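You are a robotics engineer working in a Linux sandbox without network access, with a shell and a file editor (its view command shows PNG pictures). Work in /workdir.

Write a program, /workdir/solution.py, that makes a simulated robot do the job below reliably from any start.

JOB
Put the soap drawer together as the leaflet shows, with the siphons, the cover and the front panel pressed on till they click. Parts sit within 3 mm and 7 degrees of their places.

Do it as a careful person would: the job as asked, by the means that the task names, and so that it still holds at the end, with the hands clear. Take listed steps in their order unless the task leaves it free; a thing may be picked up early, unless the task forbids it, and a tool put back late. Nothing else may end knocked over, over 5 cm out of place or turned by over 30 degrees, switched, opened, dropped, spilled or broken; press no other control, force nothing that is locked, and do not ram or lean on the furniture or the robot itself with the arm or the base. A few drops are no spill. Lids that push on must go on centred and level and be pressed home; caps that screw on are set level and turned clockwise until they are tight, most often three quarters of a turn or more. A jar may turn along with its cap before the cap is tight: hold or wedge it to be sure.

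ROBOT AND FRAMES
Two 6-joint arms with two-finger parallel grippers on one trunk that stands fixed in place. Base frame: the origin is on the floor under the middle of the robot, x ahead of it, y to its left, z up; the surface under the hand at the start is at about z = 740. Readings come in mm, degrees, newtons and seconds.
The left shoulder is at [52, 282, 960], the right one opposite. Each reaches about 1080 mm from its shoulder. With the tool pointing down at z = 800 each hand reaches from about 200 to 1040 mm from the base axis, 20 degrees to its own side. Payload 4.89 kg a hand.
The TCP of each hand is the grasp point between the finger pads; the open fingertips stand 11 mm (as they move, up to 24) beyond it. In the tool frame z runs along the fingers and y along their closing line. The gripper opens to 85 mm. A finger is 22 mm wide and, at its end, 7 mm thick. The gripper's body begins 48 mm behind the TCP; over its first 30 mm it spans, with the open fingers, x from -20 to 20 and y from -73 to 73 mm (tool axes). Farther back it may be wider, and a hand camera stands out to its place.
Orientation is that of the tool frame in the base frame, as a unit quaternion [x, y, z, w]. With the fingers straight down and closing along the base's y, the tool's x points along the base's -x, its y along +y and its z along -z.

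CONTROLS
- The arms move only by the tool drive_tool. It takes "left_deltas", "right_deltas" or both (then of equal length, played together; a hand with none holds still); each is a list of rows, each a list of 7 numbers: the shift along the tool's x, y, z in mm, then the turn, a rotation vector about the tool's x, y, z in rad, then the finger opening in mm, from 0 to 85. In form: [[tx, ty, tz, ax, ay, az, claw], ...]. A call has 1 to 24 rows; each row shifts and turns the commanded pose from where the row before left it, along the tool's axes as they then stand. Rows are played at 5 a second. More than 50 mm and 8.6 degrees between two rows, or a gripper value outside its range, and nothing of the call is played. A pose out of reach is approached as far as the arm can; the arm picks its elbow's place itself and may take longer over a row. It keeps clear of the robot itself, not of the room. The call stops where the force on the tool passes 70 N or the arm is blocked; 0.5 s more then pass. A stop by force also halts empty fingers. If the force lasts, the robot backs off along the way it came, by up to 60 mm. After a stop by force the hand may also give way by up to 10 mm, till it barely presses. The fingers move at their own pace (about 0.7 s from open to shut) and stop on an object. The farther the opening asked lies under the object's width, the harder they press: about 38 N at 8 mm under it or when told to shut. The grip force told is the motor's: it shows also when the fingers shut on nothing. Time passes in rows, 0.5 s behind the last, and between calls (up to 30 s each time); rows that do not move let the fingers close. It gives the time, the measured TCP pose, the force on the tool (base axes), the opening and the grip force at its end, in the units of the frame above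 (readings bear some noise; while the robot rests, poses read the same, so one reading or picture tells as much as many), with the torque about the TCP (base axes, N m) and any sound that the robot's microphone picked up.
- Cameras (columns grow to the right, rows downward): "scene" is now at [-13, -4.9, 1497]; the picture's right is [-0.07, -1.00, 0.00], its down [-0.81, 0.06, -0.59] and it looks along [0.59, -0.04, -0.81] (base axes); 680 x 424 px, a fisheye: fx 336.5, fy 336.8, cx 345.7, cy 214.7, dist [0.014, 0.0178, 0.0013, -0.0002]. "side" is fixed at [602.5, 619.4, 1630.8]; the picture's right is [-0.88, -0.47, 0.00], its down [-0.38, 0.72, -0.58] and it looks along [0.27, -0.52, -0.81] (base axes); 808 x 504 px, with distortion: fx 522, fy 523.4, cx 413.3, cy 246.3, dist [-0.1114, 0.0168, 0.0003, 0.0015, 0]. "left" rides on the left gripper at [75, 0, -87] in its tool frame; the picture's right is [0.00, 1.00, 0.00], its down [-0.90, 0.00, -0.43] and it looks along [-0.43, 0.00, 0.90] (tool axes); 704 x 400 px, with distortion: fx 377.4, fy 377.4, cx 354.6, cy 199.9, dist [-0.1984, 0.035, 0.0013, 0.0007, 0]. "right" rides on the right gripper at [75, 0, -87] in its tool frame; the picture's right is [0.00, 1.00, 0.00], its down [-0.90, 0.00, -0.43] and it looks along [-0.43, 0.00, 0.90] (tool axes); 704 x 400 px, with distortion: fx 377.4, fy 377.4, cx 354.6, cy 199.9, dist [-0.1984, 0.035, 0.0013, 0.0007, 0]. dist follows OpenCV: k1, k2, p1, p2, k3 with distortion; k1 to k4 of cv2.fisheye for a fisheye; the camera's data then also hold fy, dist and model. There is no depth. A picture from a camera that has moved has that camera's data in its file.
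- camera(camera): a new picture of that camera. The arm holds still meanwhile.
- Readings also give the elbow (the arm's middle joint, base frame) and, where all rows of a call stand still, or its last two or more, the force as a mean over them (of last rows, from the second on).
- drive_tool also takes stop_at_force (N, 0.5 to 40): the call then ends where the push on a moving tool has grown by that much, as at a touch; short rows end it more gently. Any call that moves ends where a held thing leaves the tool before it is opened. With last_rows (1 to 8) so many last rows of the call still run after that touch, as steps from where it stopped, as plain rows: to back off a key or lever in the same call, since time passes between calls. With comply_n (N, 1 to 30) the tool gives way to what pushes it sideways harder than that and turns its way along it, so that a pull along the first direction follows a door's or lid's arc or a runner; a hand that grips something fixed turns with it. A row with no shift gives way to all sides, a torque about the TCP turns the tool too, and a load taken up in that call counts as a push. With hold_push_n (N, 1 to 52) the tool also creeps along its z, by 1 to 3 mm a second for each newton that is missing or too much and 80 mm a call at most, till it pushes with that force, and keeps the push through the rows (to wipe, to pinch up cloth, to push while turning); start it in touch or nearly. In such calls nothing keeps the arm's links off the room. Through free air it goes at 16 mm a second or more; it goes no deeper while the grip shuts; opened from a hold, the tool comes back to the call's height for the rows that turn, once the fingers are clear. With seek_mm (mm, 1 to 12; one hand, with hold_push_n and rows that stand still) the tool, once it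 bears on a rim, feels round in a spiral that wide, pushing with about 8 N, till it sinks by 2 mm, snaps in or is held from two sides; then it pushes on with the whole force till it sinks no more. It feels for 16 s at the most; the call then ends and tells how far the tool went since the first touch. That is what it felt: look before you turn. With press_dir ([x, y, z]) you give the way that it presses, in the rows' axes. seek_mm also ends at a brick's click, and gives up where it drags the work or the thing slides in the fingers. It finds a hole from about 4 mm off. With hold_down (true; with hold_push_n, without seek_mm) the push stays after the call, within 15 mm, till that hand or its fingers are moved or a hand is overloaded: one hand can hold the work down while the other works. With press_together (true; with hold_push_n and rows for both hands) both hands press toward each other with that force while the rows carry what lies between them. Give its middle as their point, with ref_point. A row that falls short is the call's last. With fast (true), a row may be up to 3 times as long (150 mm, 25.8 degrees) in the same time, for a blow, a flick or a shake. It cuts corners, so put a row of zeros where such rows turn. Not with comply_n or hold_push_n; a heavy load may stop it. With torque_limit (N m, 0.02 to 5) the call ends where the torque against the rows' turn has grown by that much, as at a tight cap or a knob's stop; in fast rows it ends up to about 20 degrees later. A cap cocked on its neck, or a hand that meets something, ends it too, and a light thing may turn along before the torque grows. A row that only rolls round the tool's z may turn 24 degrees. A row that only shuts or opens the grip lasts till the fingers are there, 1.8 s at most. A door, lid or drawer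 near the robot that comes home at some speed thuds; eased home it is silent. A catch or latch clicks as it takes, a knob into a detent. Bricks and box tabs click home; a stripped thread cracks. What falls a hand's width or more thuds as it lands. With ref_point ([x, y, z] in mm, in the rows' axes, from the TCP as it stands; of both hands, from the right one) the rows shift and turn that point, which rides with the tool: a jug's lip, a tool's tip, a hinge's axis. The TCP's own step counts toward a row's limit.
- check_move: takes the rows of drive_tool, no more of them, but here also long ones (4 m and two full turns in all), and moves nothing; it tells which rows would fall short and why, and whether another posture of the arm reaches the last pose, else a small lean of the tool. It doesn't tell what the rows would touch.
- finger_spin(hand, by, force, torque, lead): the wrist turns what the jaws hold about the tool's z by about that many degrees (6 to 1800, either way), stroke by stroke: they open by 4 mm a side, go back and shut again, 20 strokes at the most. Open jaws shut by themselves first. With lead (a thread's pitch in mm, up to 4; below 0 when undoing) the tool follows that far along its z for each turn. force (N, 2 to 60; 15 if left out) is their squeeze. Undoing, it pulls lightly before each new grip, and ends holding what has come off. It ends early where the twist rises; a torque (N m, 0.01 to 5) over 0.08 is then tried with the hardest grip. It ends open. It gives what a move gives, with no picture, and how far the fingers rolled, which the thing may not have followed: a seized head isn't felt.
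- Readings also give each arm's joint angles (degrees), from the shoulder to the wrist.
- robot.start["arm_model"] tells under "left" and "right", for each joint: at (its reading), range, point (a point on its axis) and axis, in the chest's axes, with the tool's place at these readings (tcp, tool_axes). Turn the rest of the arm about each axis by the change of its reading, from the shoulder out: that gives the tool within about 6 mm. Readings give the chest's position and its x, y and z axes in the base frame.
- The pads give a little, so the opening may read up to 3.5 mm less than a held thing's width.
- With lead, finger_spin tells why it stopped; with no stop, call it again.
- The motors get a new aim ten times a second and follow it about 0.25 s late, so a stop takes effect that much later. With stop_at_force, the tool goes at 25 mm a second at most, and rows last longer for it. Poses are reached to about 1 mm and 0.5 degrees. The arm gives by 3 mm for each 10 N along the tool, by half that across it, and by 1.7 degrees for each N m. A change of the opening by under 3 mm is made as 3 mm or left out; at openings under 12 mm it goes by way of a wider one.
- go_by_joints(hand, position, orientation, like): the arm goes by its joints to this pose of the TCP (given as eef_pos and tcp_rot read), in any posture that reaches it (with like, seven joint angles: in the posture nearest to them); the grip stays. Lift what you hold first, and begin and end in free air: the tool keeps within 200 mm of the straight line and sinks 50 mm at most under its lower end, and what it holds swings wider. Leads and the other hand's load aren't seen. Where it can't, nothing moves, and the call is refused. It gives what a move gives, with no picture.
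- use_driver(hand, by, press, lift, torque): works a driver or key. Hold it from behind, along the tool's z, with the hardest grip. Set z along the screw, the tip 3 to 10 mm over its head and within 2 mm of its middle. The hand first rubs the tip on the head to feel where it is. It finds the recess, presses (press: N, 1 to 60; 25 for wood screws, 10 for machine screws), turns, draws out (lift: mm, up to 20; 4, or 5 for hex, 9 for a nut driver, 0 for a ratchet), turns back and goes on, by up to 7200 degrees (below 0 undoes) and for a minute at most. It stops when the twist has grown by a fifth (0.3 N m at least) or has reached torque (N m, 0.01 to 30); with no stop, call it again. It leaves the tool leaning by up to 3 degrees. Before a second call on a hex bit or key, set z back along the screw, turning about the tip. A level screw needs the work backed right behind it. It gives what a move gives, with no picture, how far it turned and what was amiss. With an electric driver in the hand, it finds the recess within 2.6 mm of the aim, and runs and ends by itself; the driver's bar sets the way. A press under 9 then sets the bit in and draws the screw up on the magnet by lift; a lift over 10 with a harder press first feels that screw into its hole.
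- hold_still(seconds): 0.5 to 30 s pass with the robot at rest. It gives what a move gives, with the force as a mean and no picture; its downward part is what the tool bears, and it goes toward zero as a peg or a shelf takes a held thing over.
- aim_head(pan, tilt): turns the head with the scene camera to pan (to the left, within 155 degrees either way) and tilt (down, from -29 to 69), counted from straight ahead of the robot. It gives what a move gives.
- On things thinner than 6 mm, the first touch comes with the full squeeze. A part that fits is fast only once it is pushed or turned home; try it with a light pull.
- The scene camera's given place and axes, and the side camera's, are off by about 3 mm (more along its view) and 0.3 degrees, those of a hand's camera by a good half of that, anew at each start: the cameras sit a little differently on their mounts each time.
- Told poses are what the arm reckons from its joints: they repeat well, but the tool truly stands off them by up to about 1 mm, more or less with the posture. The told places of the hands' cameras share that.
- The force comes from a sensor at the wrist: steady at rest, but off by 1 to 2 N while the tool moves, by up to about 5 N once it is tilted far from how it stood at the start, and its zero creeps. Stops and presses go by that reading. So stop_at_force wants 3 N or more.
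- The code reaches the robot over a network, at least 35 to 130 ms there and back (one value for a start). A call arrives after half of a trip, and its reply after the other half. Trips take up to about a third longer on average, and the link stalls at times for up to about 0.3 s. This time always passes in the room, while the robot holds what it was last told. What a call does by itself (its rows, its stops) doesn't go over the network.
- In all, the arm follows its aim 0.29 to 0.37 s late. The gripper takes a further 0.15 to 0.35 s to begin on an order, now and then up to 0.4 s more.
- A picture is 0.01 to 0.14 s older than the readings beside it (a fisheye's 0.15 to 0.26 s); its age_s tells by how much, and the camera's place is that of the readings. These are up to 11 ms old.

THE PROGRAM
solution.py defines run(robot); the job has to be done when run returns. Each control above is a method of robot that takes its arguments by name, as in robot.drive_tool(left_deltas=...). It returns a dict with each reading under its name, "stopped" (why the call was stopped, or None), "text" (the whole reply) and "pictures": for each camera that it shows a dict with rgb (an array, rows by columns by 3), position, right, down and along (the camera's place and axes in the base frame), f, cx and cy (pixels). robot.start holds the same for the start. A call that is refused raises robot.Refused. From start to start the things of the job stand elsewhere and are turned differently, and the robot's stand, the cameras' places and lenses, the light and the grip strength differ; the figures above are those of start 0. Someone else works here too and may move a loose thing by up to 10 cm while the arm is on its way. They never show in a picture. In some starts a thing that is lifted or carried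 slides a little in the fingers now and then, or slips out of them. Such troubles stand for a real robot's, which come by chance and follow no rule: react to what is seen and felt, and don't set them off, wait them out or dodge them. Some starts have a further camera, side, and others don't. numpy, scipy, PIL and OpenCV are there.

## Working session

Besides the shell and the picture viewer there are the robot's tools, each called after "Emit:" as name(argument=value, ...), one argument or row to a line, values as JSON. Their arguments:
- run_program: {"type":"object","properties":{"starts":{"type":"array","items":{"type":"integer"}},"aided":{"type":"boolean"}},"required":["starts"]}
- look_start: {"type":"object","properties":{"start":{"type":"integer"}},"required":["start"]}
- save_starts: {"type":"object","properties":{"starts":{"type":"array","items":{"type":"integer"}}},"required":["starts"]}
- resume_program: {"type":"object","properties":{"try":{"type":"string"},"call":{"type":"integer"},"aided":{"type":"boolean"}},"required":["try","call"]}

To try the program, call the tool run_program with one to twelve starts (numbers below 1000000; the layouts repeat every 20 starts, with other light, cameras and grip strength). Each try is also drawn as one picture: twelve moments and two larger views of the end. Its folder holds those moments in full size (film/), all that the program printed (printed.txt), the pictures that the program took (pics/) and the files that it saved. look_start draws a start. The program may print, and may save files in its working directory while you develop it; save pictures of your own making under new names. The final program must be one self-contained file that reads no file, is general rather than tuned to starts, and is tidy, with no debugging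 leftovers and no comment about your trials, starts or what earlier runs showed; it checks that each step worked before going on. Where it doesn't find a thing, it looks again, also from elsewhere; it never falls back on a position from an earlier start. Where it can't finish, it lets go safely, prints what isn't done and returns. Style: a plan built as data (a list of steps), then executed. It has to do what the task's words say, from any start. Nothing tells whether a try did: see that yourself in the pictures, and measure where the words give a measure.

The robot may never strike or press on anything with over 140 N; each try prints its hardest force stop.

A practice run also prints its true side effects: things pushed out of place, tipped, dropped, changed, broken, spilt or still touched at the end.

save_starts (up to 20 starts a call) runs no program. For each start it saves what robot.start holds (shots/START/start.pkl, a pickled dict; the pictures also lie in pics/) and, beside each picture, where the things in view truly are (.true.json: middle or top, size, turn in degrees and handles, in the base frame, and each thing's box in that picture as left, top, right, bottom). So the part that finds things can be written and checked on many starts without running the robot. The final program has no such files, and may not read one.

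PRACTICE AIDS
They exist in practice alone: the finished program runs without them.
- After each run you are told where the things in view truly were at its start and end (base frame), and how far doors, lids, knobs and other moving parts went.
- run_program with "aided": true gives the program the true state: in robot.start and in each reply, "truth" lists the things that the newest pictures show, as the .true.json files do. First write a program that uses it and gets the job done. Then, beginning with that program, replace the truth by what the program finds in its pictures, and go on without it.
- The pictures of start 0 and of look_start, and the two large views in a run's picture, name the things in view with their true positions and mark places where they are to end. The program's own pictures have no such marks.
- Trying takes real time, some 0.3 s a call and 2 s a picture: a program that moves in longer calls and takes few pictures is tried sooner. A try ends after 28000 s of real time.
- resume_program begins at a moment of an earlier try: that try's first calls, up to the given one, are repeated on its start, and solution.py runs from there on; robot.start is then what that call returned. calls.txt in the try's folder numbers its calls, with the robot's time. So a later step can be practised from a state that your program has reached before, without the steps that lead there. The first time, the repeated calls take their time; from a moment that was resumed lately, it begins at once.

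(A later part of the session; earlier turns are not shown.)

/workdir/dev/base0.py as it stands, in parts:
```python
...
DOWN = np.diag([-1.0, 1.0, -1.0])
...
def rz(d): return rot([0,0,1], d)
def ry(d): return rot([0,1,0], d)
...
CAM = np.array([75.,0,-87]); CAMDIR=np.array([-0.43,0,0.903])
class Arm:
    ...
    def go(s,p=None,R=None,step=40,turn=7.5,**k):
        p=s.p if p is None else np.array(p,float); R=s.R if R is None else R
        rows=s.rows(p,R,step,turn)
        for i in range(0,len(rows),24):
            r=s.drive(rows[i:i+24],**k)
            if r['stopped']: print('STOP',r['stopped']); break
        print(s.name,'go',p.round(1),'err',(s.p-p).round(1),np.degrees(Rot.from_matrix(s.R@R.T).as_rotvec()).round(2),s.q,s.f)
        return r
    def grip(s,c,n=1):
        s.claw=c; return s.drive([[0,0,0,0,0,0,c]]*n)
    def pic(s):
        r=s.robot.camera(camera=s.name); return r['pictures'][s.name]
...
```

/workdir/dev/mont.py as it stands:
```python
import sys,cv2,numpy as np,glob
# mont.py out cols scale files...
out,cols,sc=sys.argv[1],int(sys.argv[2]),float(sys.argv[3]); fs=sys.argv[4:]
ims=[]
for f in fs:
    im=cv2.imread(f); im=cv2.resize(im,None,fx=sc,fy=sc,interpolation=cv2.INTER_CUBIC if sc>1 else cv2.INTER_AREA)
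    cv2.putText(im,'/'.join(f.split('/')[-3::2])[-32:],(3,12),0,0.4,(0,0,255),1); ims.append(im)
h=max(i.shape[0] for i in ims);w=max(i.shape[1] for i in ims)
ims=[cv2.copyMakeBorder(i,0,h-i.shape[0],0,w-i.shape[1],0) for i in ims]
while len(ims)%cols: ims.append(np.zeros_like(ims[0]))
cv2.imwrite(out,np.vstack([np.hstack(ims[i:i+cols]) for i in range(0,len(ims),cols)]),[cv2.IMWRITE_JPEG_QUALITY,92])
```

```bash
cd /workdir; grep -v " go " runs/003_start6/printed.txt | cut -c1-200; ls runs/003_start6/pics/*.png | xargs -n1 basename | tr '\n' ' '
```

```text
still [-0.5 -0.2  0.1] [0. 0. 0.] 3.3 [ 0.8  0.1 -0.2] [0.58, 0.2, -0.1]
still [-0.5 -0.2  0.1] [0. 0. 0.] 4.1 [ 0.6  0.3 -0.1] [0.61, 0.18, -0.11]
corr [-0.5 -0.2  0.1] [0. 0. 0.] 5.0 [0.6 0.1 0.1] None
corr [ 0.3 -0.2 -0.1] [0. 0. 0.] 5.8 [ 0.1  0.  -0.2] None
corr [ 0.3 -0.3 -0.1] [0. 0. 0.] 6.7 [0.  0.1 0.1] None
corr [-0.5  0.7  0.1] [0. 0. 0.] 7.5 [ 0.5 -0.5  0.3] None
blind5 [-0.4  0.7  0.1] [0. 0. 0.] 8.4 [ 0.3 -0.6 -0.1] None
blind5 [-0.5  0.9 -0.2] [0. 0. 0.] 9.2 [-0.3 -0.4 -0.1] None
blind5 [-0.4  0.5 -0.2] [0. 0. 0.] 10.1 [-0.5 -0.2  0.1] None
still [ 0.5  0.  -0.1] [0. 0. 0.] 11.9 [-0.4  0.4 -0.2] [-0.3, 0.45, -0.29]
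still [ 0.5  0.  -0.1] [0. 0. 0.] 12.8 [-0.5  0.6 -0.3] [-0.32, 0.47, -0.3]
corr [ 0.5  0.  -0.1] [0. 0. 0.] 13.6 [-0.4  0.5 -0.2] None
corr [-0.7  0.1  0.2] [0. 0. 0.] 14.5 [-0.2  0.4  0.1] None
corr [0.3 0.2 0.1] [0. 0. 0.] 15.3 [-0.2  0.1  0.3] None
corr [0.3 0.2 0.1] [0. 0. 0.] 16.2 [0.2 0.3 0.1] None
blind5 [-0.2  0.  -0.1] [0. 0. 0.] 17.0 [-0.2 -0.2  0.2] None
blind5 [-0.4  0.  -0.5] [0. 0. 0.] 17.9 [-0.1 -0.2  0.1] None
blind5 [-0.2 -0.2  0.5] [0. 0. 0.] 18.7 [-0.2 -0.6  0.7] None
touch 85 85.2 [470.1 199.6 751. ] [ 0.2  0.1 -0.1] stopped in row 18 (left hand): the force on the tool changed by as much as was asked; the commanded pose now lies on the row's line, as far along as 
touch 50 50.5 [470.5 200.5 761. ] [0.2 0.2 0. ] stopped in row 12 (left hand): the force on the tool changed by as much as was asked; the commanded pose now lies on the row's line, as far along as the
touch 24 24.5 [470.2 200.2 763.9] [-0.1 -0.7  0.1] stopped in row 10 (left hand): the force on the tool changed by as much as was asked; the commanded pose now lies on the row's line, as far along as 
touch 13 13.3 [469.9 199.9 764.6] [ 0.  -0.3  0.2] stopped in row 9 (left hand): the force on the tool changed by as much as was asked; the commanded pose now lies on the row's line, as far along as t
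touch 0 0.0 [470.1 200.  764.1] [-0.2 -0.5  0.6] stopped in row 10 (left hand): the force on the tool changed by as much as was asked; the commanded pose now lies on the row's line, as far along as th
cover gap 13.9 50.9
[0.04, -0.16, -0.91]
panel gap 23.6 50.9 [0.21, -0.57, 0.28]
[-0.36, -0.08, -1.98]
000_left.png 000_right.png 000_scene.png 000_side.png 029_left.png 035_left.png 041_left.png 047_left.png 053_left.png 059_left.png 062_left.png 067_left.png 070_left.png 074_left.png 077_left.png 081_left.png 088_right.png 092_right.png 094_right.png 098_left.png 101_left.png 105_left.png 117_right.png 121_right.png 123_right.png 127_left.png 130_left.png 133_left.png 
```

```bash
cd /workdir; grep "touch 13" runs/003_start6/printed.txt; P=runs/003_start6/pics; python3 dev/mont.py v/a.jpg 2 1.4 $P/{059,062,067,074}_left.png;  python3 dev/mont.py v/b.jpg 2 1.3 $P/{098,101,127,133}_left.png $P/{092,121}_right.png
```

```text
touch 13 13.3 [469.9 199.9 764.6] [ 0.  -0.3  0.2] stopped in row 9 (left hand): the force on the tool changed by as much as was asked; the commanded pose now lies on the row's line, as far along as the tool got
```

View /workdir/v/a.jpg

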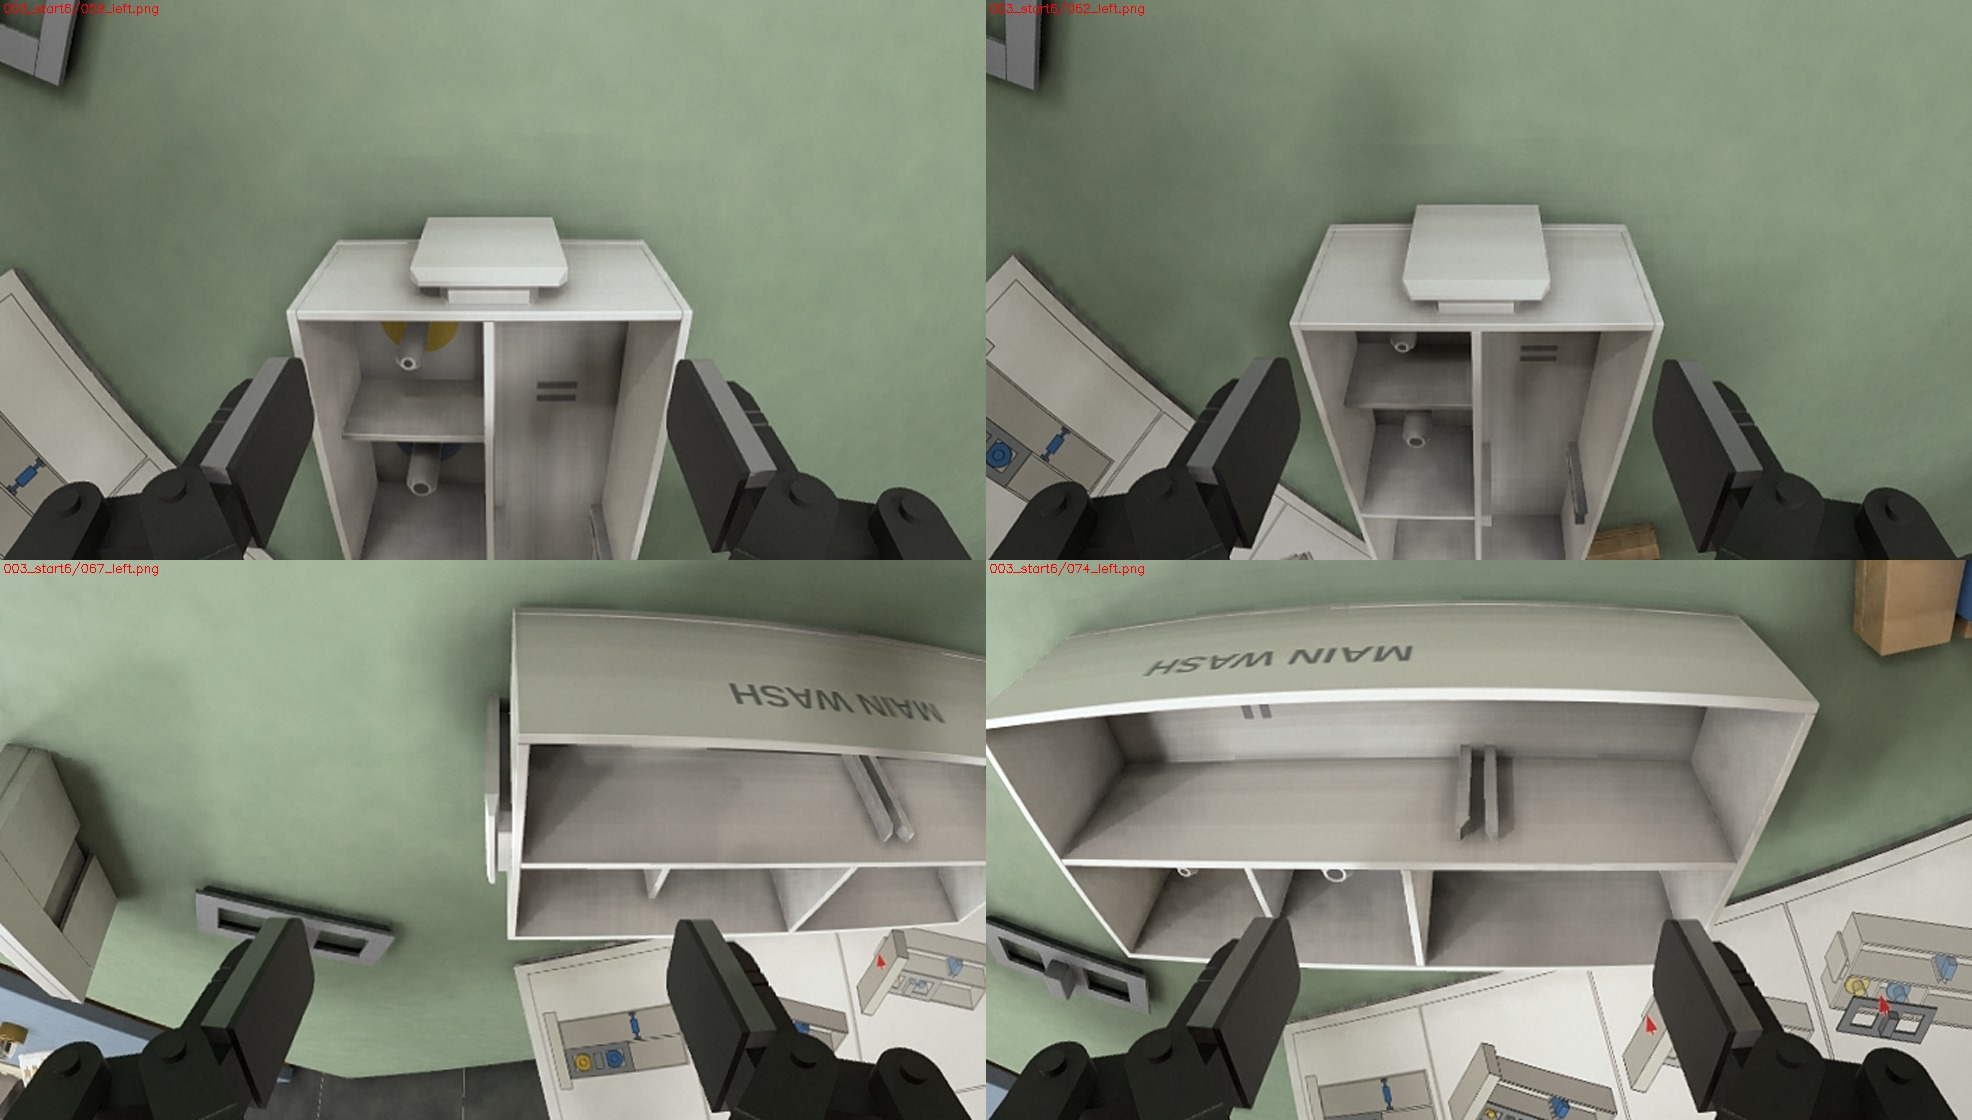

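View /workdir/v/b.jpg

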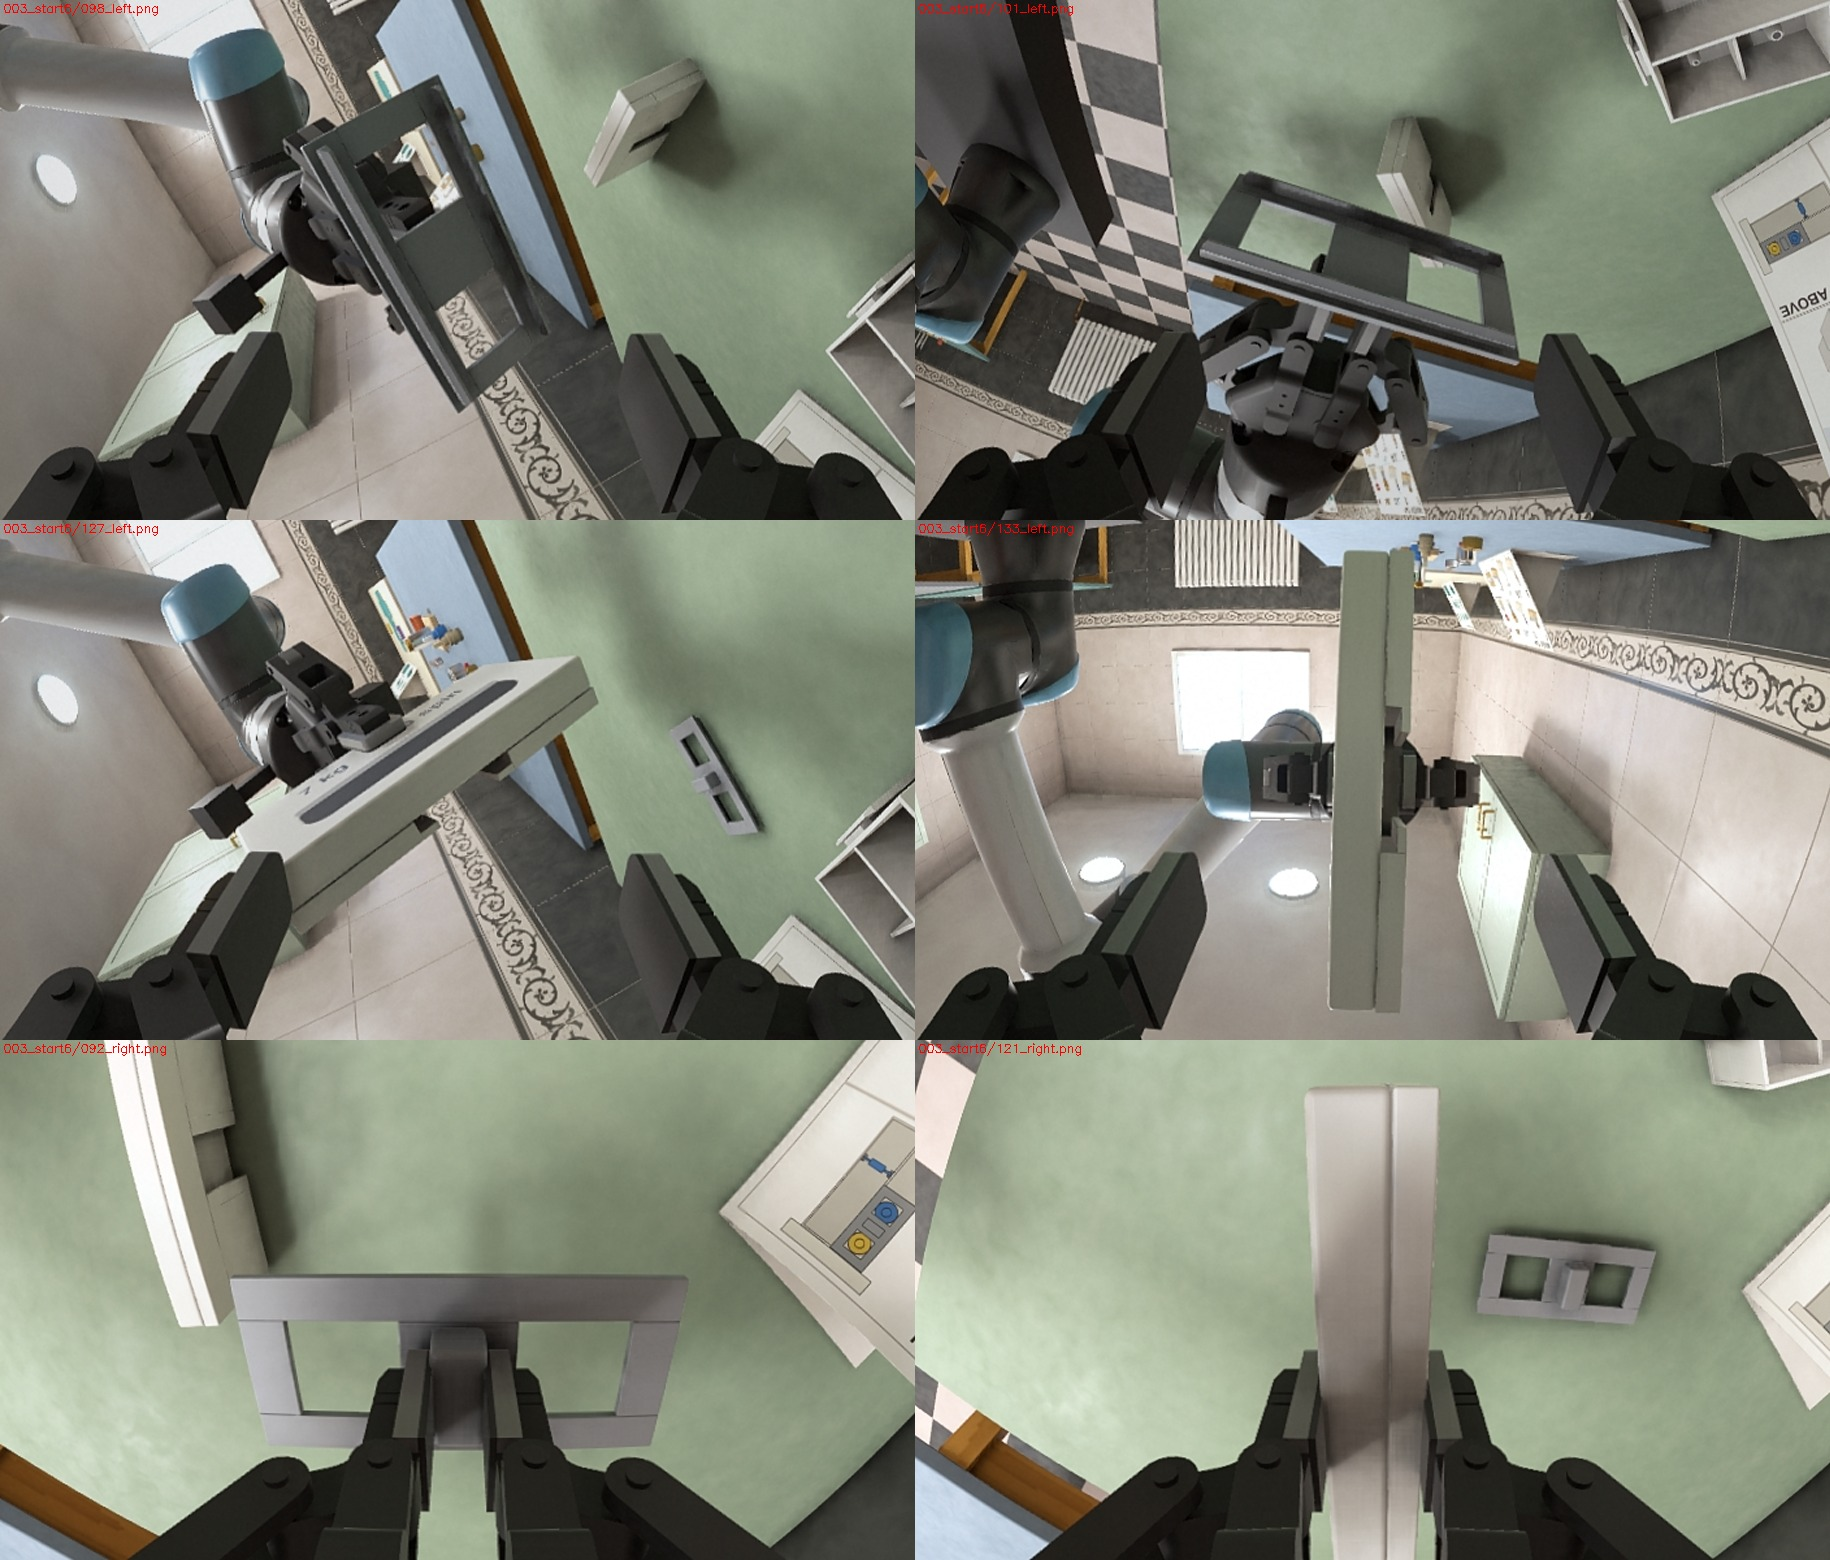

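```bash
cd /workdir/dev; cat > e3.py <<'E'
def run(robot):
    L,R=Arm(robot,'left'),Arm(robot,'right')
    Rv=ry(10)@DOWN
    for a,s in ((L,1),(R,-1)):
        a.go(np.array([590,s*190,1220])-Rv@CAM,Rv); a.pic(); a.grip(0)
    L.pic(); R.pic()
    r=robot.aim_head(pan=0,tilt=42); print(list(r['pictures'])); r=robot.camera(camera='scene'); print(r['truth'])
    for a,s in ((L,1),(R,-1)):
        Rv=rz(-s*35)@DOWN
        a.go(np.array([480,s*380,1200])-Rv@CAM,Rv)
    L.pic(); R.pic(); r=robot.camera(camera='scene'); print(r['truth'])
E
cat base0.py e3.py > ../solution.py
```

```text
(no output)
```

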